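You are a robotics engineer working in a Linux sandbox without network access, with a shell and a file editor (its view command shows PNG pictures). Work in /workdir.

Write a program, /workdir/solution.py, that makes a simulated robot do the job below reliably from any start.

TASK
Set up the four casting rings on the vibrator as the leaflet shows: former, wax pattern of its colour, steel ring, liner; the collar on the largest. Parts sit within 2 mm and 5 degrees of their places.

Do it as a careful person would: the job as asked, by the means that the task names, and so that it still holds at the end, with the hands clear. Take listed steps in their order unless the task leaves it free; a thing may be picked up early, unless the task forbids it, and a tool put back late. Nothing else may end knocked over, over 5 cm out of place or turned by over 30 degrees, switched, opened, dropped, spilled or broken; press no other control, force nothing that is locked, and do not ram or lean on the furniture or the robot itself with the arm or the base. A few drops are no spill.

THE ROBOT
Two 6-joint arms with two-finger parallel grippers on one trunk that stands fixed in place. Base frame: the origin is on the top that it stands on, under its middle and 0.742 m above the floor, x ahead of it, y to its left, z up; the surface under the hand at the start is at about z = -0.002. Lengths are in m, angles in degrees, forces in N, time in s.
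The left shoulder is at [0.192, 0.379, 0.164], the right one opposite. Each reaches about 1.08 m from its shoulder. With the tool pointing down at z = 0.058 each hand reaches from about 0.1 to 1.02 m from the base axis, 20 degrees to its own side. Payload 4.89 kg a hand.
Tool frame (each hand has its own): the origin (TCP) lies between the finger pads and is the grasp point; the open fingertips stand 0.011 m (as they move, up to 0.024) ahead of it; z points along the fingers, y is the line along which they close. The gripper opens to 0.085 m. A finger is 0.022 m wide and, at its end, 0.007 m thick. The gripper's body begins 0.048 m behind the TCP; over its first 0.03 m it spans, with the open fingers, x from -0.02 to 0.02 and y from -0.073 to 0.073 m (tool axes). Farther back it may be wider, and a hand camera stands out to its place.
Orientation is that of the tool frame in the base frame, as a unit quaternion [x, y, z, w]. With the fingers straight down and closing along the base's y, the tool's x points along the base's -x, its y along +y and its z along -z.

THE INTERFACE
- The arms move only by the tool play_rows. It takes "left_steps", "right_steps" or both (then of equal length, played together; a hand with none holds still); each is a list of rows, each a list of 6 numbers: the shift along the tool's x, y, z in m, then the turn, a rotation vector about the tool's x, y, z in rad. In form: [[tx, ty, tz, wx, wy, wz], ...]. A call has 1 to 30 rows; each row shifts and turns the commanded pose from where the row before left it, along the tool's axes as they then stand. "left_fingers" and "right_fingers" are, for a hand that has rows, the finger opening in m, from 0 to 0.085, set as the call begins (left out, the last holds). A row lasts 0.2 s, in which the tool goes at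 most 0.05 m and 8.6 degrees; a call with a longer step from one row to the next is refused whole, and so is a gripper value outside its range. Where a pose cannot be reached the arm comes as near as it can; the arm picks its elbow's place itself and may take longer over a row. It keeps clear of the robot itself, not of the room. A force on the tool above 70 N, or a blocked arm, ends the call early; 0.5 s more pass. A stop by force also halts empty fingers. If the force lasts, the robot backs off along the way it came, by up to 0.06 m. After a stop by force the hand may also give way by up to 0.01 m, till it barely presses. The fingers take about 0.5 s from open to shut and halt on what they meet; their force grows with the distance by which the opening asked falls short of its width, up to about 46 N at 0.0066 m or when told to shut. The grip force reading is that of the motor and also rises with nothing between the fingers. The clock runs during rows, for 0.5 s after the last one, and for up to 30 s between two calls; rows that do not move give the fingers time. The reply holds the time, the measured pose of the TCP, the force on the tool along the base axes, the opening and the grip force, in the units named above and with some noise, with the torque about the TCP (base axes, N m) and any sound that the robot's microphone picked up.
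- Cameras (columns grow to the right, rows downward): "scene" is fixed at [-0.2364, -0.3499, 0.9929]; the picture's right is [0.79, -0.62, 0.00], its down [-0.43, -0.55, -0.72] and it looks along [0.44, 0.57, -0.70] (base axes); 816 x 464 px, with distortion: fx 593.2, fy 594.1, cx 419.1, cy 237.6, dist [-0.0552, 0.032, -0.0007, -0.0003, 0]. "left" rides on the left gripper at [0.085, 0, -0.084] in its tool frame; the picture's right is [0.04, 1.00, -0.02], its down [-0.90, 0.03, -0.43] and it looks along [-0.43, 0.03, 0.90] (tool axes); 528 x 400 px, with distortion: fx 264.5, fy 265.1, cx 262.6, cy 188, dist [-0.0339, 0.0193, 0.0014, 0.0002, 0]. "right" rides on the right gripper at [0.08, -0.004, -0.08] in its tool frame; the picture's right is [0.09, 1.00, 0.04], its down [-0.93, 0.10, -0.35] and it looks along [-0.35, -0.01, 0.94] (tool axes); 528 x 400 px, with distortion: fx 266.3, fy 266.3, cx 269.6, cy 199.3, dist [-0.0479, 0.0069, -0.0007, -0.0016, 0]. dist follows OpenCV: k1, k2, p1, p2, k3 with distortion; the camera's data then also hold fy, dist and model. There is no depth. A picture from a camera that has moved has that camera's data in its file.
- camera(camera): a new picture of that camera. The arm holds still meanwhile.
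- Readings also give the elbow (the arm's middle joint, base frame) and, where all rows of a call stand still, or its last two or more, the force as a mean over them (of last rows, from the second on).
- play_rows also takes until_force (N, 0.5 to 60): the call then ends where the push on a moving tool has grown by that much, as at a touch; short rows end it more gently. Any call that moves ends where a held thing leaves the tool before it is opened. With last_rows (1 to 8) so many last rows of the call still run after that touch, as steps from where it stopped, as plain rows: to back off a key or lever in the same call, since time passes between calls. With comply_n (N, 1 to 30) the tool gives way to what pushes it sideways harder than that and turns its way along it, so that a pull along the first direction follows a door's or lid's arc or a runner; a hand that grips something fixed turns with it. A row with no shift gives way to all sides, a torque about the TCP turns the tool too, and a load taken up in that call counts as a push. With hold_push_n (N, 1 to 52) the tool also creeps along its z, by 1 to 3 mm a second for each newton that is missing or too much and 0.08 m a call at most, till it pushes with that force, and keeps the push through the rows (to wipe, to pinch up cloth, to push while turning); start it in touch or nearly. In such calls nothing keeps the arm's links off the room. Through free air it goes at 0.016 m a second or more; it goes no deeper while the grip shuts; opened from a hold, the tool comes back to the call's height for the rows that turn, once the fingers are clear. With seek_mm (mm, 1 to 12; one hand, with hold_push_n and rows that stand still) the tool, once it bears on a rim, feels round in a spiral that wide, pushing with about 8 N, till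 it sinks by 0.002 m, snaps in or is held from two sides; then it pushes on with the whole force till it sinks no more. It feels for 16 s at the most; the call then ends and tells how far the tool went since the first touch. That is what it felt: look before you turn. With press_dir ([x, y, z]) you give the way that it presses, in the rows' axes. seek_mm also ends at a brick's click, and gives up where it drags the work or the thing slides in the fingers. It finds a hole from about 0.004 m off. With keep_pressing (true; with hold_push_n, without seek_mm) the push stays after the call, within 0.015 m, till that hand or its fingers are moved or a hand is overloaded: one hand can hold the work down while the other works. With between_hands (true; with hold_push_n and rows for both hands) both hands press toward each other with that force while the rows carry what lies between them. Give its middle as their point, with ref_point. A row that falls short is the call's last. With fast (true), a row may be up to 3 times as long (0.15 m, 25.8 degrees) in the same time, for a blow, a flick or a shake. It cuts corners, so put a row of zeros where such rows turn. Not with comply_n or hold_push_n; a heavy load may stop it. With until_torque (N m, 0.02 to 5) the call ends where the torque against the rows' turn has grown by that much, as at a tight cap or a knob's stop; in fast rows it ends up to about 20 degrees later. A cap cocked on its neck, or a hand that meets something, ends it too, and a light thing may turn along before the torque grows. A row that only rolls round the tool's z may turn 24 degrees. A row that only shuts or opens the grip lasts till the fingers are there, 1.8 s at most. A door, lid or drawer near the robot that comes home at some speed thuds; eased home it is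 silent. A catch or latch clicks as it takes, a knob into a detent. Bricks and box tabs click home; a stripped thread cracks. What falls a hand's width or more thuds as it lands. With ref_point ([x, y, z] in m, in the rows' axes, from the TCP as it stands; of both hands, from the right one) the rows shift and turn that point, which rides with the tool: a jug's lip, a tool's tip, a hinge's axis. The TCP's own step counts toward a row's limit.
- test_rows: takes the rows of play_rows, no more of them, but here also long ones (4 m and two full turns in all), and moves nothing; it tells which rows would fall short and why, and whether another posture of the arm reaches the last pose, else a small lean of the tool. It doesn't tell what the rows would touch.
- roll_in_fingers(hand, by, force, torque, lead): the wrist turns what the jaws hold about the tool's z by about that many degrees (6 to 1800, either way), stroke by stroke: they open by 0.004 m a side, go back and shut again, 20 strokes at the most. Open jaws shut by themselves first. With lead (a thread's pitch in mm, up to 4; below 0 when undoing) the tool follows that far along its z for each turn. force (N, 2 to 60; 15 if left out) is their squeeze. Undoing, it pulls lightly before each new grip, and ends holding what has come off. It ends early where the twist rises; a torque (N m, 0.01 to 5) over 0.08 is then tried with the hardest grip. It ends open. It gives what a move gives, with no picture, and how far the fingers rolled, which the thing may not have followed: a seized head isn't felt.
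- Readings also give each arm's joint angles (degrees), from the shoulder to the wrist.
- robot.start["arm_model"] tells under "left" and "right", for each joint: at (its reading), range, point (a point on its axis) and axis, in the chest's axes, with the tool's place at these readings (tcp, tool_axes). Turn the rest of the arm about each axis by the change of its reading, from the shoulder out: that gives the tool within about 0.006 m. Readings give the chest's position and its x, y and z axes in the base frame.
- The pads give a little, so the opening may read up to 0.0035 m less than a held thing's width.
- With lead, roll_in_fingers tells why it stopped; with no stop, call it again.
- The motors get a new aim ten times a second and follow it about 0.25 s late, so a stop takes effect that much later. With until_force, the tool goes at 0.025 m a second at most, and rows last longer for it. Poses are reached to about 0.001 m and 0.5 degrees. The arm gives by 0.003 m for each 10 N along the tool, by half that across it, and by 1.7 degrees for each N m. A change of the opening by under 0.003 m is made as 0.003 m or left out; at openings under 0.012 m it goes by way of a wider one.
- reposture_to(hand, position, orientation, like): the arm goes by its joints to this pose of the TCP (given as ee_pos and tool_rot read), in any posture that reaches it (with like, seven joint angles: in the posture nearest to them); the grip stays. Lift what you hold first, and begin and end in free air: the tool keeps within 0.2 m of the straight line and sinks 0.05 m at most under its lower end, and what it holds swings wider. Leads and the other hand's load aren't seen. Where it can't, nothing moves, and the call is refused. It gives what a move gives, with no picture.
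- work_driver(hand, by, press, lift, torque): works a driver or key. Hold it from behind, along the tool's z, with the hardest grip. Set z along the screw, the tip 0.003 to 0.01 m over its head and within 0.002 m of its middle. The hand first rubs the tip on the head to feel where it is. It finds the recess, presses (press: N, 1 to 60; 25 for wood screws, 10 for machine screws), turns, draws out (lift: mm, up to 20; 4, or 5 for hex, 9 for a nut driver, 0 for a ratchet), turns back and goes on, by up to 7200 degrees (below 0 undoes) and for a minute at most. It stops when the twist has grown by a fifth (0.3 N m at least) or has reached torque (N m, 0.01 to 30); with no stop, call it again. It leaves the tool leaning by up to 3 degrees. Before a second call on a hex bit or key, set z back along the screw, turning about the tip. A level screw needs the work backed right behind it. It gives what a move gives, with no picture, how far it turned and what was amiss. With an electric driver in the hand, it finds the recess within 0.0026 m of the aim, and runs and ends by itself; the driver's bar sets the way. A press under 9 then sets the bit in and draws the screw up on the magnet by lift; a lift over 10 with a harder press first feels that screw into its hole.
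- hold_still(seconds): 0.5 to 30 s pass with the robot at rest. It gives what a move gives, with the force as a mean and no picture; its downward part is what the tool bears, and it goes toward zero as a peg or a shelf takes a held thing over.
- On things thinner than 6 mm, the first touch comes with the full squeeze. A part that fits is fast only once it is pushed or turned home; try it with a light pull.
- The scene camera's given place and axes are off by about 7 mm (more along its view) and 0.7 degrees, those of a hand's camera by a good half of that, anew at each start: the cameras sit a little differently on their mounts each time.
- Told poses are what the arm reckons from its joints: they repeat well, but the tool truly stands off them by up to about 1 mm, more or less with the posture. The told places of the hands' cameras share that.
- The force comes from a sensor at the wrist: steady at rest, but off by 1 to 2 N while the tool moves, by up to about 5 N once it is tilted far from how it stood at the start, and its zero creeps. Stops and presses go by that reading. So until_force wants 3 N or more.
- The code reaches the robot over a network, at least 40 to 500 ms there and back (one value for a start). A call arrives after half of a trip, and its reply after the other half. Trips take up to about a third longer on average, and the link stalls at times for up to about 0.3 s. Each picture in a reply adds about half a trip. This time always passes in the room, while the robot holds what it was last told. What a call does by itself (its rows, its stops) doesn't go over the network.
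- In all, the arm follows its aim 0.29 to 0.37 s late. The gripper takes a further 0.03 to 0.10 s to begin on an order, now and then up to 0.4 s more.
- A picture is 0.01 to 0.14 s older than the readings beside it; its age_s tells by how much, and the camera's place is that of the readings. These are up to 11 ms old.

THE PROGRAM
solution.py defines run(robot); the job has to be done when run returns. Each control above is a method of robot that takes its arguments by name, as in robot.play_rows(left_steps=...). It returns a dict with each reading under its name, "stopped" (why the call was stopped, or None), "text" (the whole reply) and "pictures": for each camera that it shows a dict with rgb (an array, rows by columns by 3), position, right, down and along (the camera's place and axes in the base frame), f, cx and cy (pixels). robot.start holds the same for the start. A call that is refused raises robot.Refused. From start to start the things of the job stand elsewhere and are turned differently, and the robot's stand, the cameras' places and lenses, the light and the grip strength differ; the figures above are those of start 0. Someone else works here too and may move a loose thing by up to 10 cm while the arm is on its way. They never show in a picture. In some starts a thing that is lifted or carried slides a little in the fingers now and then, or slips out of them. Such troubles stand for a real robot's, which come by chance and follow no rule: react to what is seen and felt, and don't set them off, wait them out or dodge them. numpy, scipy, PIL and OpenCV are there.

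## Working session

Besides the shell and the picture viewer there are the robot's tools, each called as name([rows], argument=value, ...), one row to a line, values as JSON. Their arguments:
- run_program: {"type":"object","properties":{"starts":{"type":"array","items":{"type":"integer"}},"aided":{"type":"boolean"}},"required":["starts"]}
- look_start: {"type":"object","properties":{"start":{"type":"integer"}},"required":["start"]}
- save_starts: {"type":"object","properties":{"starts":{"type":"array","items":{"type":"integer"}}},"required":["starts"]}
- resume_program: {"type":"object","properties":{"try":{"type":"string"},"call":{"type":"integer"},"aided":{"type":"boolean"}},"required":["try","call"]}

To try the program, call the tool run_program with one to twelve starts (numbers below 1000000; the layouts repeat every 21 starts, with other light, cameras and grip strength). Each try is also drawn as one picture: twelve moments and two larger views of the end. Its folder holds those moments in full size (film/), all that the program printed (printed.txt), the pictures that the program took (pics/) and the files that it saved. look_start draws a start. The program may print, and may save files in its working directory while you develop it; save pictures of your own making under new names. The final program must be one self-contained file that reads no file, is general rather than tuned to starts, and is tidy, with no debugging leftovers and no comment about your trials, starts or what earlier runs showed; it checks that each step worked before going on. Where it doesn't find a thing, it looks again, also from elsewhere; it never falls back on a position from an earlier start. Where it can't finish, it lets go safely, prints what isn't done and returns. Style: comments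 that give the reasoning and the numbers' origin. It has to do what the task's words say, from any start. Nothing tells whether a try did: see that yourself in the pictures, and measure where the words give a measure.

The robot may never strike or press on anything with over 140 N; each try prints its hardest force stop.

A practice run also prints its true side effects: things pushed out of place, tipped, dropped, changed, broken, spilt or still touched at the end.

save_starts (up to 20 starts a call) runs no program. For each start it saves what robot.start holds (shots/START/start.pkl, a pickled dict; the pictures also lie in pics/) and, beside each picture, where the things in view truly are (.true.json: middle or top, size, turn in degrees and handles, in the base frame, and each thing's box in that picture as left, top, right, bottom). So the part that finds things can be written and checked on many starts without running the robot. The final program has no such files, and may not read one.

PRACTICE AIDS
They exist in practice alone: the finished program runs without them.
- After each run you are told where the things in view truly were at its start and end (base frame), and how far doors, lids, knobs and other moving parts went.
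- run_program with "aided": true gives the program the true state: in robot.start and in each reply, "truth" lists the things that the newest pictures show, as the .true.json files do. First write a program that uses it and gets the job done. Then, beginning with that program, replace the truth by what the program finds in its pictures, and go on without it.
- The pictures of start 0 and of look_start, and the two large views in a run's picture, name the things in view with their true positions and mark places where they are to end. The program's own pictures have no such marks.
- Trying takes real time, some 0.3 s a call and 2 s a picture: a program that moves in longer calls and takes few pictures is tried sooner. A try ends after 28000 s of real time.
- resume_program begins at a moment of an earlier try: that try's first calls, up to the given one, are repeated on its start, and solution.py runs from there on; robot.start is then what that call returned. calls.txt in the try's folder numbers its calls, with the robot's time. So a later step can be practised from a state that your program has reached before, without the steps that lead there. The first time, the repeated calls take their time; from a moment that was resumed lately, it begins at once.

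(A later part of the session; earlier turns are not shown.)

```bash
cd /workdir; for s in 2 5 6 11 8 1; do echo "#### $s"; grep -v "^  see\|^  held\|^  settle\|^  lower True\|^  close" runs/016_start$s/out.txt | cut -c1-150 | awk '/^==/{l=$0; next} {if(l!="")print l; l=""; print}' | awk '/test_rows/{n++; if(n>3) next} {print}'; done
```

```text
#### 2
scale 1.0229 table -0.0072 yaw -4.6 missing []
== medium blue former right w 53.3 tilt 16 yaw 175->175 call 191 t 272.1
  test_rows: right hand would fall short: row 28, 29, 30 (row 28: the arm would meet the other arm; short by 0.018 m and 3.0 degrees; no clear posture
  test_rows: right hand would fall short: row 28, 29, 30 (row 28: the arm would meet the other arm; short by 0.012 m and 2.0 degrees; no clear posture
  test_rows: right hand would fall short: row 28, 29, 30 (row 28: the arm would meet the other arm; short by 0.01 m and 1.0 degrees; no clear posture 
  lower False height 4.9 end 0.0 mouth 5.0 stops [(0.0819, [1.0, 0.2, 3.4]), (0.0819, [0.8, 0.3, 3.7])]
  lower False height 4.6 end 0.0 mouth 5.0 stops [(0.0822, [0.9, 0.5, 3.8])]
  lower False height 4.1 end 0.0 mouth 5.0 stops [(0.0824, [0.5, 0.5, 3.4])]
  lower False height 3.2 end 0.0 mouth 5.0 stops [(0.082, [0.5, 0.5, 2.6]), (0.082, [0.6, 0.6, 2.7])]
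  lower False height 3.0 end 0.0 mouth 5.0 stops [(0.0816, [0.3, 0.7, 3.0]), (0.0816, [-0.2, 0.7, 3.2])]
  lower False height 3.6 end 0.0 mouth 5.0 stops [(0.082, [1.6, 0.9, 2.3]), (0.082, [1.6, 0.5, 2.6])]
== large red former left w 59.9 tilt 0 yaw -110->-110 call 308 t 395.0
  lower False height 4.3 end 0.0 mouth 5.0 stops [(0.0805, [0.8, 0.9, 0.2]), (0.0804, [0.6, 0.8, 0.1])]
  lower False height 4.0 end 0.0 mouth 5.0 stops [(0.08, [0.6, 0.3, 0.8]), (0.08, [0.8, 0.5, 1.2])]
  lower False height 4.5 end 0.0 mouth 5.0 stops [(0.0802, [0.5, 1.0, 0.7]), (0.0802, [0.3, 0.8, 0.8])]
  lower False height 5.4 end 0.0 mouth 5.0 stops [(0.0813, [0.6, 0.5, 0.8])]
  lower False height 3.2 end 0.0 mouth 5.0 stops [(0.0796, [0.0, 0.6, -0.6]), (0.0791, [-0.2, 0.2, 0.0])]
  lower False height 4.7 end 0.0 mouth 5.0 stops [(0.0807, [0.8, 0.7, 0.8])]
  lower False height 4.5 end 0.0 mouth 5.0 stops [(0.0804, [-0.2, 0.6, 0.7])]
  lower False height 3.8 end 0.0 mouth 5.0 stops [(0.0796, [0.3, 0.3, 0.1]), (0.0795, [0.5, 0.3, -0.3])]
  lower False height 5.1 end 0.0 mouth 5.0 stops [(0.0811, [0.3, 0.6, 0.4])]
  lower False height 4.1 end 0.0 mouth 5.0 stops [(0.0799, [-0.3, -0.5, 0.4]), (0.0799, [0.1, 0.0, 0.5])]
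  lower False height 4.0 end 0.0 mouth 5.0 stops [(0.0798, [1.2, 0.8, 0.3]), (0.0798, [0.8, 0.5, 0.3])]
  lower False height 5.1 end 0.0 mouth 5.0 stops [(0.0808, [-0.2, 1.1, 0.0])]
  lower False height 4.8 end 0.0 mouth 5.0 stops [(0.08, [-0.5, -0.4, -0.1])]
The large red former: it does not go in.
  refind [('large red former', array([410., 484.,  -1.]), {'name': 'red rubber former', 'centre': [0.41, 0.483, 0.003], 'size': [0.06, 0.06, 0.02], 'y
== large red former left w 59.9 tilt 0 yaw 70->70 call 496 t 584.1
The large red former: it is not where it was seen.
  refind [('large red former', None, {'name': 'red rubber former', 'centre': [0.41, 0.483, 0.003], 'size': [0.06, 0.06, 0.02], 'yaw': -92.0, 'tilt': 0
== mini white liner right w 27.2 tilt 0 yaw 115->115 call 772 t 898.2
  lower False height 45.8 end 14.8 mouth 46.0 stops [(0.1606, [-0.1, -0.2, 0.2])]
  lower False height 46.5 end 15.1 mouth 46.0 stops [(0.161, [0.1, -0.2, 1.4])]
  lower False height 46.1 end 15.2 mouth 46.0 stops [(0.1606, [-0.3, 0.4, 0.6])]
== medium white liner right w 40.3 tilt 0 yaw 85->85 call 879 t 1018.2
  lower False height 51.9 end 14.0 mouth 52.2 stops [(0.1724, [0.1, 0.1, -0.1])]
  lower False height 51.4 end 14.3 mouth 52.2 stops [(0.1716, [-0.5, 0.7, -0.6])]
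real 1141 cpu 49 calls 938 views 144
#### 5
scale 1.0198 table -0.0075 yaw -6.9 missing []
== mini yellow former right w 40.1 tilt 0 yaw 113->113 call 104 t 171.7
  lower False height 5.6 end 0.0 mouth 5.0 stops [(0.0849, [0.0, 0.2, -0.1])]
  lower False height 6.7 end 0.0 mouth 5.0 stops [(0.0878, [0.4, -0.5, 0.3])]
  lower False height 7.2 end 0.0 mouth 5.0 stops [(0.0884, [-0.2, 0.1, 0.5])]
  lower False height 3.1 end 0.0 mouth 5.0 stops [(0.0844, [0.1, 0.3, 0.5]), (0.0843, [0.0, 0.3, 0.7])]
  lower False height 6.9 end 0.0 mouth 5.0 stops [(0.0881, [-0.2, -0.4, -0.3])]
  lower False height 7.2 end 0.0 mouth 5.0 stops [(0.0884, [0.2, 0.5, 0.5])]
  lower False height 4.3 end 0.0 mouth 5.0 stops [(0.0854, [-0.2, -0.3, -0.2])]
  lower False height 7.4 end 0.0 mouth 5.0 stops [(0.0886, [0.5, 0.3, 0.8])]
  lower False height 2.8 end 0.0 mouth 5.0 stops [(0.084, [0.5, 0.2, 0.9]), (0.0839, [0.4, 0.3, 0.6])]
  lower False height 6.9 end 0.0 mouth 5.0 stops [(0.0882, [-0.4, -0.2, 0.2])]
  lower False height 7.0 end 0.0 mouth 5.0 stops [(0.0884, [0.2, 0.5, 0.7])]
  lower False height 2.9 end 0.0 mouth 5.0 stops [(0.0839, [-0.1, 0.4, 0.2]), (0.0839, [-0.2, 0.5, 0.4])]
  lower False height 7.4 end 0.0 mouth 5.0 stops [(0.0886, [-0.1, 0.4, 0.3])]
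The mini yellow former: it does not go in.
  refind [('mini yellow former', array([257., 386.,  -0.]), {'name': 'yellow rubber former', 'centre': [0.258, 0.386, 0.002], 'size': [0.04, 0.04, 0.0
== mini yellow former right w 40.1 tilt 0 yaw -82->-82 call 276 t 334.9
The mini yellow former: it is not where it was seen.
  refind [('mini yellow former', array([258., 385.,  -1.]), {'name': 'yellow rubber former', 'centre': [0.258, 0.386, 0.002], 'size': [0.04, 0.04, 0.0
== mini yellow former right w 40.1 tilt 0 yaw -82->-82 call 297 t 357.8
The mini yellow former: it is not where it was seen.
  refind [('mini yellow former', array([258., 385.,  -1.]), {'name': 'yellow rubber former', 'centre': [0.258, 0.386, 0.002], 'size': [0.04, 0.04, 0.0
== small green former left w 46.6 tilt 0 yaw -37->-37 call 319 t 380.6
The small green former: stopped in row 19 (left hand): the force on the tool changed by as much as was asked; the commanded pose now lies on the row's
  refind [('small green former', array([451., 325.,  -2.]), {'name': 'green rubber former', 'centre': [0.452, 0.324, 0.002], 'size': [0.047, 0.047, 0.
== small green former left w 46.6 tilt 0 yaw 8->23 call 343 t 412.6
The small green former: it is not where it was seen.
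  refind [('small green former', None, {'name': 'green rubber former', 'centre': [0.452, 0.324, 0.002], 'size': [0.047, 0.047, 0.02], 'yaw': -96.0, 't
== medium blue former right w 53.2 tilt 16 yaw 158->158 call 366 t 438.7
  test_rows: right hand would fall short: row 27, 28, 29, 30 (row 27: the arm would meet the other arm; short by 0.023 m and 3.0 degrees; no clear pos
  test_rows: right hand would fall short: row 29, 30 (row 29: the arm would meet the other arm; short by 0.023 m and 0.0 degrees; no clear posture rea
  test_rows: right hand would fall short: row 27, 28, 29, 30 (row 27: the arm would meet the other arm; short by 0.023 m and 3.0 degrees; no clear pos
== large red former right w 59.7 tilt 0 yaw 68->68 call 436 t 494.2
  lower False height 5.5 end 0.0 mouth 5.0 stops [(0.0853, [0.0, 0.5, -0.4])]
  lower False height 6.0 end 0.0 mouth 5.0 stops [(0.0856, [-0.3, 0.4, -1.1])]
  lower False height 6.0 end 0.0 mouth 5.0 stops [(0.0856, [-0.5, 0.4, -0.6])]
The medium blue pattern: the arm fell short.
== large red pattern left w 21.3 tilt 8 yaw 38->38 call 557 t 626.2
The large red pattern: it is not where it was seen.
  refind [('large red pattern', None, {'name': 'red wax pattern', 'centre': [0.324, 0.451, 0.021], 'size': [0.027, 0.027, 0.033], 'yaw': -97.0, 'tilt'
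== medium white liner left w 40.2 tilt 0 yaw 113->113 call 658 t 733.0
  lower False height 52.3 end 14.6 mouth 52.0 stops [(0.1714, [-0.2, 0.2, 1.8])]
== large orange collar left w 7.0 tilt 0 yaw -82->-82 call 759 t 844.7
real 893 cpu 48 calls 797 views 127
#### 6
scale 0.9881 table -0.0052 yaw -2.5 missing []
== mini yellow former left w 38.9 tilt 8 yaw 72->57 call 100 t 162.9
The mini yellow former: stopped in row 5 (left hand): the held thing left the tool; the commanded pose is now the measured one.
  refind [('mini yellow former', array([340., 483.,  -4.]), {'name': 'yellow rubber former', 'centre': [0.341, 0.482, 0.004], 'size': [0.039, 0.039, 0
== mini yellow former left w 38.9 tilt 0 yaw 72->72 call 126 t 192.4
  lower False height 5.9 end 0.0 mouth 4.8 stops [(0.0851, [-0.1, -0.7, 0.0])]
  lower False height 3.8 end 0.0 mouth 4.8 stops [(0.0823, [0.1, -0.9, 1.4]), (0.0824, [0.1, -0.4, 1.0])]
  lower False height 4.6 end 0.0 mouth 4.8 stops [(0.0829, [0.6, -0.9, 0.1])]
  lower False height 3.7 end 0.0 mouth 4.8 stops [(0.082, [0.9, -1.3, 0.2]), (0.0818, [1.0, -1.3, 0.8])]
  lower False height 5.3 end 0.0 mouth 4.8 stops [(0.0835, [1.1, -1.1, 0.0])]
  lower False height 4.4 end 0.0 mouth 4.8 stops [(0.0821, [1.8, -1.6, 1.3])]
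  lower False height 4.3 end 0.0 mouth 4.8 stops [(0.0821, [1.3, -1.2, 0.8])]
  lower False height 5.7 end 0.0 mouth 4.8 stops [(0.0834, [1.1, -1.5, -0.1])]
  lower False height 5.2 end 0.0 mouth 4.8 stops [(0.0827, [1.6, -1.0, 1.3])]
  lower False height 5.1 end 0.0 mouth 4.8 stops [(0.0826, [1.4, -1.9, 0.2])]
  lower False height 4.7 end 0.0 mouth 4.8 stops [(0.0819, [1.3, -1.1, 0.2])]
  lower False height 5.7 end 0.0 mouth 4.8 stops [(0.0829, [1.7, -1.4, 0.5])]
  lower False height 5.8 end 0.0 mouth 4.8 stops [(0.0829, [1.1, -1.7, 0.9])]
The mini yellow former: it does not go in.
  refind [('mini yellow former', array([342., 483.,  -4.]), {'name': 'yellow rubber former', 'centre': [0.343, 0.483, 0.004], 'size': [0.039, 0.039, 0
== mini yellow former left w 38.9 tilt 8 yaw 57->57 call 297 t 363.0
The mini yellow former: stopped in row 7 (left hand): the held thing left the tool; the commanded pose is now the measured one.
  refind [('mini yellow former', None, {'name': 'yellow rubber former', 'centre': [0.316, 0.337, 0.067], 'size': [0.039, 0.039, 0.019], 'yaw': -89.0, 
== small green former left w 45.2 tilt 0 yaw -33->-33 call 335 t 406.1
The small green former: stopped in row 5 (left hand): the held thing left the tool; the commanded pose is now the measured one.
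  refind [('small green former', array([482., 396.,  -1.]), {'name': 'green rubber former', 'centre': [0.482, 0.396, 0.004], 'size': [0.045, 0.045, 0.
== small green former left w 45.2 tilt 0 yaw -33->-33 call 361 t 436.5
  lower False height 2.7 end 0.0 mouth 4.8 stops [(0.0862, [0.6, 0.0, 1.3]), (0.0862, [0.1, 0.0, 1.1])]
  lower False height 3.0 end 0.0 mouth 4.8 stops [(0.0862, [-0.1, -0.2, 1.4]), (0.0862, [0.1, 0.0, 1.2])]
== medium blue former right w 51.5 tilt 8 yaw 177->177 call 424 t 508.2
  test_rows: right hand would fall short: row 28, 29, 30 (row 28: the arm would meet the other arm; short by 0.01 m and 2.0 degrees; no clear posture 
  test_rows: right hand would fall short: row 28, 29, 30 (row 28: the arm would meet the other arm; short by 0.006 m and 1.0 degrees; no clear posture
  test_rows: right hand would fall short: row 28, 29, 30 (row 28: the arm would meet the other arm; short by 0.006 m and 1.0 degrees; no clear posture
  lower False height 3.9 end 0.0 mouth 4.8 stops [(0.0813, [0.9, 0.1, 0.8]), (0.0812, [1.0, 0.2, 0.8])]
  lower False height 3.3 end 0.0 mouth 4.8 stops [(0.0806, [0.8, 0.2, 0.4]), (0.0804, [1.3, 0.2, 0.5])]
  lower False height 4.6 end 0.0 mouth 4.8 stops [(0.0815, [1.0, 0.7, 0.3])]
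  lower False height 4.6 end 0.0 mouth 4.8 stops [(0.0813, [0.9, 0.1, 0.1])]
  lower False height 4.8 end 0.0 mouth 4.8 stops [(0.0814, [0.9, 0.6, 0.1])]
  lower False height 5.2 end 0.0 mouth 4.8 stops [(0.0818, [0.7, 0.0, 0.5])]
  lower False height 5.4 end 0.0 mouth 4.8 stops [(0.0817, [0.6, 0.8, 0.1])]
  lower False height 5.5 end 0.0 mouth 4.8 stops [(0.0816, [0.9, 0.5, -0.1])]
  lower False height 5.7 end 0.0 mouth 4.8 stops [(0.0815, [1.4, 1.0, -0.2])]
  lower False height 6.1 end 0.0 mouth 4.8 stops [(0.0818, [1.4, 0.7, 0.5])]
  lower False height 4.9 end 0.0 mouth 4.8 stops [(0.0816, [1.3, 0.7, 0.2])]
  lower False height 5.9 end 0.0 mouth 4.8 stops [(0.082, [1.4, 0.8, -0.2])]
  lower False height 5.7 end 0.0 mouth 4.8 stops [(0.0819, [1.1, 0.3, -0.5])]
The medium blue former: it does not go in.
  refind [('medium blue former', None, {'name': 'blue rubber former', 'centre': [0.384, 0.318, 0.062], 'size': [0.052, 0.052, 0.019], 'yaw': -77.0, 't
== large red former left w 57.8 tilt 0 yaw -123->-123 call 604 t 693.7
The large red former: stopped in row 3 (left hand): the held thing left the tool; the commanded pose is now the measured one.
  refind [('large red former', array([406., 494.,  -1.]), {'name': 'red rubber former', 'centre': [0.407, 0.493, 0.004], 'size': [0.058, 0.058, 0.019]
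== small steel ring right w 36.8 tilt 16 yaw 147->147 call 754 t 877.8
The small steel ring: stopped in row 13 (right hand): the held thing left the tool; the commanded pose is now the measured one.
  refind [('small steel ring', array([242., 417.,  -3.]), {'name': 'small casting ring', 'centre': [0.243, 0.416, 0.018], 'size': [0.037, 0.037, 0.048
== large white liner left w 45.3 tilt 0 yaw 57->57 call 938 t 1089.8
  lower False height 53.9 end 14.2 mouth 53.4 stops [(0.1745, [-0.2, 0.2, 1.6])]
  lower False height 54.2 end 14.0 mouth 53.4 stops [(0.175, [0.2, 0.0, 1.5])]
== large orange collar left w 7.0 tilt 0 yaw 12->12 call 1002 t 1163.5
real 1239 cpu 53 calls 1033 views 165
#### 11
scale 1.0176 table -0.0016 yaw -2.5 missing []
== mini yellow former left w 40.0 tilt 8 yaw -107->-122 call 101 t 157.9
  lower False height 5.4 end 0.0 mouth 5.0 stops [(0.0889, [1.8, 0.7, 0.6])]
  lower False height 5.1 end 0.0 mouth 5.0 stops [(0.0886, [0.8, 0.5, 0.7])]
  lower False height 5.4 end 0.0 mouth 5.0 stops [(0.089, [0.2, 0.2, -0.1])]
  lower False height 6.3 end 0.0 mouth 5.0 stops [(0.0899, [-0.4, 0.4, -0.2])]
  lower False height 4.0 end 0.0 mouth 5.0 stops [(0.0874, [0.6, 0.3, -0.4]), (0.0874, [0.3, 0.4, 0.3])]
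  lower False height 7.0 end 0.0 mouth 5.0 stops [(0.0902, [0.4, -0.1, -0.8])]
  lower False height 5.5 end 0.0 mouth 5.0 stops [(0.0889, [-0.2, 0.8, -0.8])]
  lower False height 4.9 end 0.0 mouth 5.0 stops [(0.0878, [-0.1, 0.5, -0.3])]
  lower False height 4.6 end 0.0 mouth 5.0 stops [(0.0891, [-0.1, 0.2, -0.3])]
  lower False height 5.1 end 0.0 mouth 5.0 stops [(0.0886, [0.3, 0.5, 0.1])]
  lower False height 4.9 end 0.0 mouth 5.0 stops [(0.0883, [0.1, 0.4, -0.9])]
  lower False height 5.3 end 0.0 mouth 5.0 stops [(0.0886, [0.3, 1.2, -1.1])]
  lower False height 5.5 end 0.0 mouth 5.0 stops [(0.0887, [-0.2, 0.2, -0.3])]
The mini yellow former: it does not go in.
  test_rows: left hand would fall short: row 11, 12, 14, 15, 16, 17 (row 11: the arm would meet the robot's body; short by 0.011 m and 1.0 degrees; an
  test_rows: left hand would fall short: row 13, 14, 16, 17, 18, 19 (row 13: the arm would meet the robot's body; short by 0.004 m and 0.0 degrees; an
  test_rows: left hand would fall short: row 14, 15, 16, 17 (row 14: the arm would meet the robot's body; short by 0.017 m and 0.0 degrees; another po
  refind [('mini yellow former', None, {'name': 'yellow rubber former', 'centre': [0.29, 0.349, 0.068], 'size': [0.04, 0.04, 0.019], 'yaw': -110.0, 't
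== small green former left w 46.5 tilt 8 yaw -17->-17 call 270 t 306.9
The small green former: stopped in row 6 (left hand): the held thing left the tool; the commanded pose is now the measured one.
  refind [('small green former', array([461., 433.,  -1.]), {'name': 'green rubber former', 'centre': [0.461, 0.433, 0.008], 'size': [0.047, 0.047, 0.
== small green former left w 46.5 tilt 8 yaw -17->-17 call 296 t 335.6
  lower False height 6.0 end 0.0 mouth 5.0 stops [(0.0892, [0.2, 1.1, 0.3])]
  lower False height 6.4 end 0.0 mouth 5.0 stops [(0.0895, [0.8, 0.5, 0.3])]
  lower False height 4.9 end 0.0 mouth 5.0 stops [(0.088, [0.5, 0.6, 0.0])]
  lower False height 5.5 end 0.0 mouth 5.0 stops [(0.0885, [0.5, 0.6, -0.3])]
  lower False height 6.3 end 0.0 mouth 5.0 stops [(0.0892, [0.6, 0.1, 0.9])]
  lower False height 4.2 end 0.0 mouth 5.0 stops [(0.0872, [1.3, 0.4, 0.7])]
  lower False height 6.7 end 0.0 mouth 5.0 stops [(0.0895, [1.1, 0.4, -0.3])]
  lower False height 4.3 end 0.0 mouth 5.0 stops [(0.0872, [1.7, 0.6, 1.2])]
  lower False height 5.3 end 0.0 mouth 5.0 stops [(0.088, [0.9, 1.2, 0.6])]
  lower False height 6.6 end 0.0 mouth 5.0 stops [(0.0896, [0.5, 0.1, 0.6])]
  lower False height 4.7 end 0.0 mouth 5.0 stops [(0.0876, [1.4, -0.5, 1.0])]
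  lower False height 6.8 end 0.0 mouth 5.0 stops [(0.0899, [0.7, 0.9, 0.2])]
  lower False height 5.5 end 0.0 mouth 5.0 stops [(0.0881, [0.9, 0.4, -0.2])]
The small green former: it does not go in.
  refind [('small green former', array([462., 433.,  -1.]), {'name': 'green rubber former', 'centre': [0.463, 0.434, 0.008], 'size': [0.047, 0.047, 0.
== medium blue former left w 53.0 tilt 24 yaw -167->163 call 524 t 542.7
  lower False height 3.3 end 0.0 mouth 5.0 stops [(0.0871, [1.6, 0.3, 1.4]), (0.0871, [1.4, 0.5, 1.3])]
  lower False height 3.6 end 0.0 mouth 5.0 stops [(0.0875, [1.7, 0.5, 1.6]), (0.0875, [1.4, 0.5, 1.5])]
  lower False height 3.6 end 0.0 mouth 5.0 stops [(0.0869, [1.4, 0.1, 1.1]), (0.0869, [1.4, 0.5, 1.7])]
  lower False height 3.2 end 0.0 mouth 5.0 stops [(0.0869, [0.9, 0.2, 1.0]), (0.0869, [1.0, 0.3, 0.8])]
  lower False height 3.2 end 0.0 mouth 5.0 stops [(0.087, [1.4, -0.1, 0.9]), (0.087, [1.4, 0.0, 1.6])]
  lower False height 3.4 end 0.0 mouth 5.0 stops [(0.0871, [0.8, 0.9, 0.8]), (0.0871, [1.0, 0.7, 1.1])]
  lower False height 3.2 end 0.0 mouth 5.0 stops [(0.0869, [1.7, 0.9, 1.1]), (0.0869, [1.6, 0.6, 1.0])]
  lower False height 3.6 end 0.0 mouth 5.0 stops [(0.0872, [2.0, 0.5, 1.2]), (0.0872, [1.8, 0.2, 1.4])]
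  lower False height 3.0 end 0.0 mouth 5.0 stops [(0.0866, [1.5, -0.3, 1.4]), (0.0866, [1.6, 0.0, 1.5])]
  lower False height 2.7 end 0.0 mouth 5.0 stops [(0.0867, [1.4, 0.9, 1.2]), (0.0867, [1.4, 1.0, 1.2])]
  lower False height 3.9 end 0.0 mouth 5.0 stops [(0.087, [1.7, 0.6, 1.1]), (0.0871, [1.5, 1.0, 0.8])]
  lower False height 3.2 end 0.0 mouth 5.0 stops [(0.0863, [0.9, 0.9, 1.3]), (0.0863, [1.2, 0.7, 1.9])]
  lower False height 3.9 end 0.0 mouth 5.0 stops [(0.0867, [1.6, 0.5, 1.1]), (0.0868, [1.2, 0.2, 1.4])]
The medium blue former: it does not go in.
  refind [('medium blue former', None, {'name': 'blue rubber former', 'centre': [0.373, 0.346, 0.068], 'size': [0.053, 0.053, 0.019], 'yaw': -111.0, '
== small steel ring right w 37.9 tilt 16 yaw 163->133 call 864 t 894.7
The small steel ring: the jaws did not close on it.
  refind [('small steel ring', array([207., 456.,  -2.]), {'name': 'small casting ring', 'centre': [0.207, 0.456, 0.023], 'size': [0.038, 0.038, 0.049
== small steel ring right w 37.9 tilt 16 yaw 148->133 call 910 t 944.3
== small white liner left w 33.6 tilt 8 yaw -47->-47 call 1004 t 1046.2
  lower False height 48.7 end 15.4 mouth 48.8 stops [(0.1715, [0.1, 1.0, 0.2])]
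== large orange collar left w 7.0 tilt 0 yaw 28->28 call 1099 t 1151.8
real 1314 cpu 57 calls 1135 views 179
#### 8
scale 1.0468 table -0.0058 yaw -6.6 missing []
== medium blue former left w 54.6 tilt 24 yaw 23->23 call 186 t 290.7
  lower False height 4.1 end 0.0 mouth 5.1 stops [(0.0844, [1.4, 0.1, 0.2]), (0.0844, [1.2, 0.0, 0.4])]
  lower False height 4.2 end 0.0 mouth 5.1 stops [(0.0841, [1.0, -0.5, -0.1]), (0.0841, [1.0, -0.4, -0.4])]
  lower False height 4.6 end 0.0 mouth 5.1 stops [(0.0843, [1.0, -0.4, -0.8])]
  lower False height 4.5 end 0.0 mouth 5.1 stops [(0.0842, [0.9, 0.0, 0.3])]
  lower False height 4.6 end 0.0 mouth 5.1 stops [(0.0841, [1.0, 0.1, -0.2])]
  lower False height 4.6 end 0.0 mouth 5.1 stops [(0.0841, [0.8, 0.0, -0.3])]
  lower False height 4.5 end 0.0 mouth 5.1 stops [(0.0839, [1.1, -0.2, 0.2])]
  lower False height 5.1 end 0.0 mouth 5.1 stops [(0.0845, [1.2, 0.4, 0.0])]
  lower False height 4.6 end 0.0 mouth 5.1 stops [(0.084, [0.5, 0.1, 0.6])]
  lower False height 4.7 end 0.0 mouth 5.1 stops [(0.0841, [0.4, 0.0, 0.5])]
  lower False height 4.8 end 0.0 mouth 5.1 stops [(0.0839, [0.3, -0.1, 0.1])]
  lower False height 4.8 end 0.0 mouth 5.1 stops [(0.0841, [0.5, 0.0, 0.7])]
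  lower False height 5.1 end 0.0 mouth 5.1 stops [(0.0844, [1.0, -0.4, -1.0])]
The medium blue former: it does not go in.
  refind [('medium blue former', array([203., 494.,  -1.]), {'name': 'blue rubber former', 'centre': [0.203, 0.495, 0.004], 'size': [0.055, 0.055, 0.0
== medium blue former left w 54.6 tilt 24 yaw -157->158 call 356 t 498.2
  test_rows: left hand would fall short: row 7, 8, 9, 10 (row 7: the arm would meet the robot's body; short by 0.011 m and 5.0 degrees; no clear postu
  test_rows: left hand would fall short: row 13, 15, 16, 17 (row 13: the arm would meet the robot's body; short by 0.019 m and 0.0 degrees; no clear p
  test_rows: left hand would fall short: row 7, 8, 9, 10 (row 7: the arm would meet the robot's body; short by 0.011 m and 5.0 degrees; no clear postu
  lower False height 3.7 end 0.0 mouth 5.1 stops [(0.0874, [2.1, -1.1, 0.4]), (0.0874, [1.6, -1.1, 0.8])]
== large red former left w 61.3 tilt 0 yaw 68->68 call 433 t 573.5
  lower False height 3.6 end 0.0 mouth 5.1 stops [(0.0834, [0.3, -0.4, 0.1]), (0.0827, [1.0, -0.3, 0.4])]
  lower False height 5.7 end 0.0 mouth 5.1 stops [(0.0845, [0.5, -0.2, -0.1])]
  lower False height 4.0 end 0.0 mouth 5.1 stops [(0.0833, [-0.2, -0.6, 0.3]), (0.0833, [0.2, -0.5, 0.2])]
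  lower False height 2.6 end 0.0 mouth 5.1 stops [(0.0815, [0.7, -0.1, 0.7]), (0.0815, [0.8, -0.2, 0.8])]
  lower False height 5.1 end 0.0 mouth 5.1 stops [(0.0838, [0.8, 0.0, -0.1])]
  lower False height 3.0 end 0.0 mouth 5.1 stops [(0.0818, [0.9, 0.1, 0.1]), (0.0818, [0.8, 0.2, 0.1])]
  lower False height 3.3 end 0.0 mouth 5.1 stops [(0.0823, [0.8, -0.1, -0.7]), (0.082, [0.3, 0.0, -0.3])]
  lower False height 4.8 end 0.0 mouth 5.1 stops [(0.0839, [0.3, 0.4, -0.7])]
  lower False height 4.3 end 0.0 mouth 5.1 stops [(0.0827, [0.6, 0.9, -0.2]), (0.0826, [0.7, 0.8, -0.3])]
  lower False height 5.1 end 0.0 mouth 5.1 stops [(0.0836, [0.4, 0.1, -1.1])]
  lower False height 4.2 end 0.0 mouth 5.1 stops [(0.0828, [0.4, 0.8, -0.4]), (0.0827, [0.6, 0.5, -1.3])]
  lower False height 4.9 end 0.0 mouth 5.1 stops [(0.0832, [-0.2, 0.7, -0.1])]
  lower False height 6.5 end 0.0 mouth 5.1 stops [(0.0848, [0.4, 0.5, -1.3])]
The large red former: it does not go in.
  refind [('large red former', array([409., 465.,  -4.]), {'name': 'red rubber former', 'centre': [0.409, 0.466, 0.004], 'size': [0.061, 0.061, 0.02],
== large red former left w 61.3 tilt 0 yaw 68->68 call 633 t 803.3
  lower False height 2.6 end 0.0 mouth 5.1 stops [(0.084, [0.7, -0.2, 1.0]), (0.0839, [0.9, 0.1, 0.9])]
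== small green pattern left w 19.5 tilt 8 yaw 173->173 call 736 t 929.1
  lower False height 10.1 end 0.0 mouth 8.9 stops [(0.1173, [0.6, -0.8, 0.5])]
  lower False height 9.9 end 0.0 mouth 8.9 stops [(0.1168, [0.4, -0.5, 1.8])]
  lower False height 10.3 end 0.0 mouth 8.9 stops [(0.1169, [0.3, -0.7, 0.9])]
  lower False height 10.0 end 0.0 mouth 8.9 stops [(0.1166, [1.0, -0.3, 1.6])]
  lower False height 10.8 end 0.0 mouth 8.9 stops [(0.1159, [1.1, -1.0, 2.0])]
  lower False height 11.0 end 0.0 mouth 8.9 stops [(0.1155, [1.4, -0.7, 2.4])]
== mini white liner left w 27.8 tilt 0 yaw 68->68 call 1133 t 1455.1
  lower False height 47.7 end 14.1 mouth 47.1 stops [(0.1671, [0.7, -0.4, 1.2])]
  lower False height 47.9 end 14.3 mouth 47.1 stops [(0.1671, [1.0, -0.3, 0.5])]
  lower False height 48.0 end 14.3 mouth 47.1 stops [(0.1671, [0.6, -0.2, 0.8])]
== medium white liner left w 41.2 tilt 0 yaw -157->-157 call 1254 t 1617.1
  lower False height 53.6 end 15.2 mouth 53.4 stops [(0.1769, [1.2, 0.0, 0.3])]
  lower False height 53.8 end 15.7 mouth 53.4 stops [(0.1771, [1.4, -0.7, 0.0])]
  lower False height 54.3 end 16.4 mouth 53.4 stops [(0.1774, [0.7, 0.2, 0.7])]
  lower False height 54.1 end 16.6 mouth 53.4 stops [(0.1771, [0.8, 0.1, -0.4])]
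  lower False height 54.4 end 16.7 mouth 53.4 stops [(0.1774, [0.9, -0.1, 0.3])]
  lower False height 54.4 end 16.7 mouth 53.4 stops [(0.1774, [0.6, 0.2, 0.2])]
  lower False height 54.5 end 16.8 mouth 53.4 stops [(0.1775, [0.1, 0.2, 0.2])]
  lower False height 54.3 end 16.6 mouth 53.4 stops [(0.1774, [1.0, -0.3, 0.6])]
  lower False height 54.1 end 16.5 mouth 53.4 stops [(0.1773, [0.4, 0.1, 0.3])]
== large white liner left w 47.9 tilt 0 yaw 98->98 call 1389 t 1778.8
  lower False height 57.5 end 14.9 mouth 56.5 stops [(0.1831, [0.7, 0.2, 0.7])]
== large orange collar left w 7.0 tilt 0 yaw 38->38 call 1446 t 1859.5
real 1965 cpu 70 calls 1485 views 213
#### 1
scale 1.0653 table -0.0049 yaw -3.3 missing []
== large red former left w 62.3 tilt 0 yaw 72->72 call 224 t 335.4
  lower False height 3.4 end 0.0 mouth 5.2 stops [(0.0843, [0.2, -0.4, 0.9]), (0.0843, [0.2, -0.5, 0.7])]
  lower False height 3.2 end 0.0 mouth 5.2 stops [(0.0838, [0.8, -0.9, 1.0]), (0.0838, [0.5, -1.0, 0.8])]
  lower False height 4.0 end 0.0 mouth 5.2 stops [(0.0847, [0.7, -0.6, 0.9]), (0.0846, [0.4, -0.4, 0.6])]
== small steel ring right w 39.6 tilt 8 yaw 132->117 call 533 t 738.5
  test_rows: right hand would fall short: row 28, 29, 30 (row 28: the arm would meet the other arm; short by 0.021 m and 3.0 degrees; no clear posture
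  test_rows: right hand would fall short: row 29, 30 (row 29: the arm would meet the other arm; short by 0.021 m and 0.0 degrees; no clear posture rea
  test_rows: right hand would fall short: row 28, 29, 30 (row 28: the arm would meet the other arm; short by 0.017 m and 2.0 degrees; no clear posture
== small white liner right w 35.2 tilt 8 yaw 72->72 call 719 t 983.1
  lower False height 51.8 end 15.8 mouth 51.1 stops [(0.1763, [-0.5, -0.5, 1.9])]
  lower False height 51.6 end 15.9 mouth 51.1 stops [(0.176, [-1.0, 0.1, 2.3])]
== medium white liner right w 42.0 tilt 0 yaw -33->-33 call 786 t 1067.5
  lower False height 54.8 end 15.0 mouth 54.3 stops [(0.1813, [-1.2, 0.5, 1.0])]
  lower False height 54.6 end 15.0 mouth 54.3 stops [(0.1812, [-0.7, 0.0, 0.4])]
  lower False height 53.9 end 15.7 mouth 54.3 stops [(0.1801, [-0.3, -0.2, 1.6])]
  lower False height 53.8 end 16.0 mouth 54.3 stops [(0.1793, [-0.3, 0.2, -0.5]), (0.1796, [-0.6, 0.3, 0.6])]
  lower False height 53.9 end 17.0 mouth 54.3 stops [(0.1794, [-0.5, -0.4, 0.8])]
  lower False height 53.9 end 17.1 mouth 54.3 stops [(0.1791, [-0.7, 0.2, 1.5])]
  lower False height 55.2 end 17.9 mouth 54.3 stops [(0.1789, [-0.5, -0.6, 1.1])]
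  lower False height 55.5 end 18.1 mouth 54.3 stops [(0.1788, [-0.3, 0.0, 1.0])]
  lower False height 55.0 end 18.0 mouth 54.3 stops [(0.1785, [-0.6, 0.2, 0.9])]
  lower False height 54.6 end 18.0 mouth 54.3 stops [(0.178, [-1.5, 0.1, 0.6])]
  lower False height 54.9 end 18.7 mouth 54.3 stops [(0.1781, [0.1, 0.0, 0.8])]
  lower False height 55.3 end 19.2 mouth 54.3 stops [(0.1782, [-0.9, -0.2, 1.3])]
  lower False height 54.4 end 18.9 mouth 54.3 stops [(0.1777, [-0.8, 0.1, 1.0])]
The medium white liner: it does not go in.
  refind [('medium white liner', array([407., 160.,  -3.]), {'name': 'medium ring liner', 'centre': [0.408, 0.159, 0.021], 'size': [0.042, 0.042, 0.05
== medium white liner right w 42.0 tilt 0 yaw 132->132 call 969 t 1280.9
  lower False height 56.1 end 14.2 mouth 54.3 stops [(0.1833, [-0.7, 0.6, 0.3])]
  lower False height 55.7 end 15.1 mouth 54.3 stops [(0.183, [-0.4, 1.3, 1.7])]
== large orange collar left w 7.0 tilt 0 yaw -78->-78 call 1079 t 1435.8
real 1499 cpu 55 calls 1127 views 149
```

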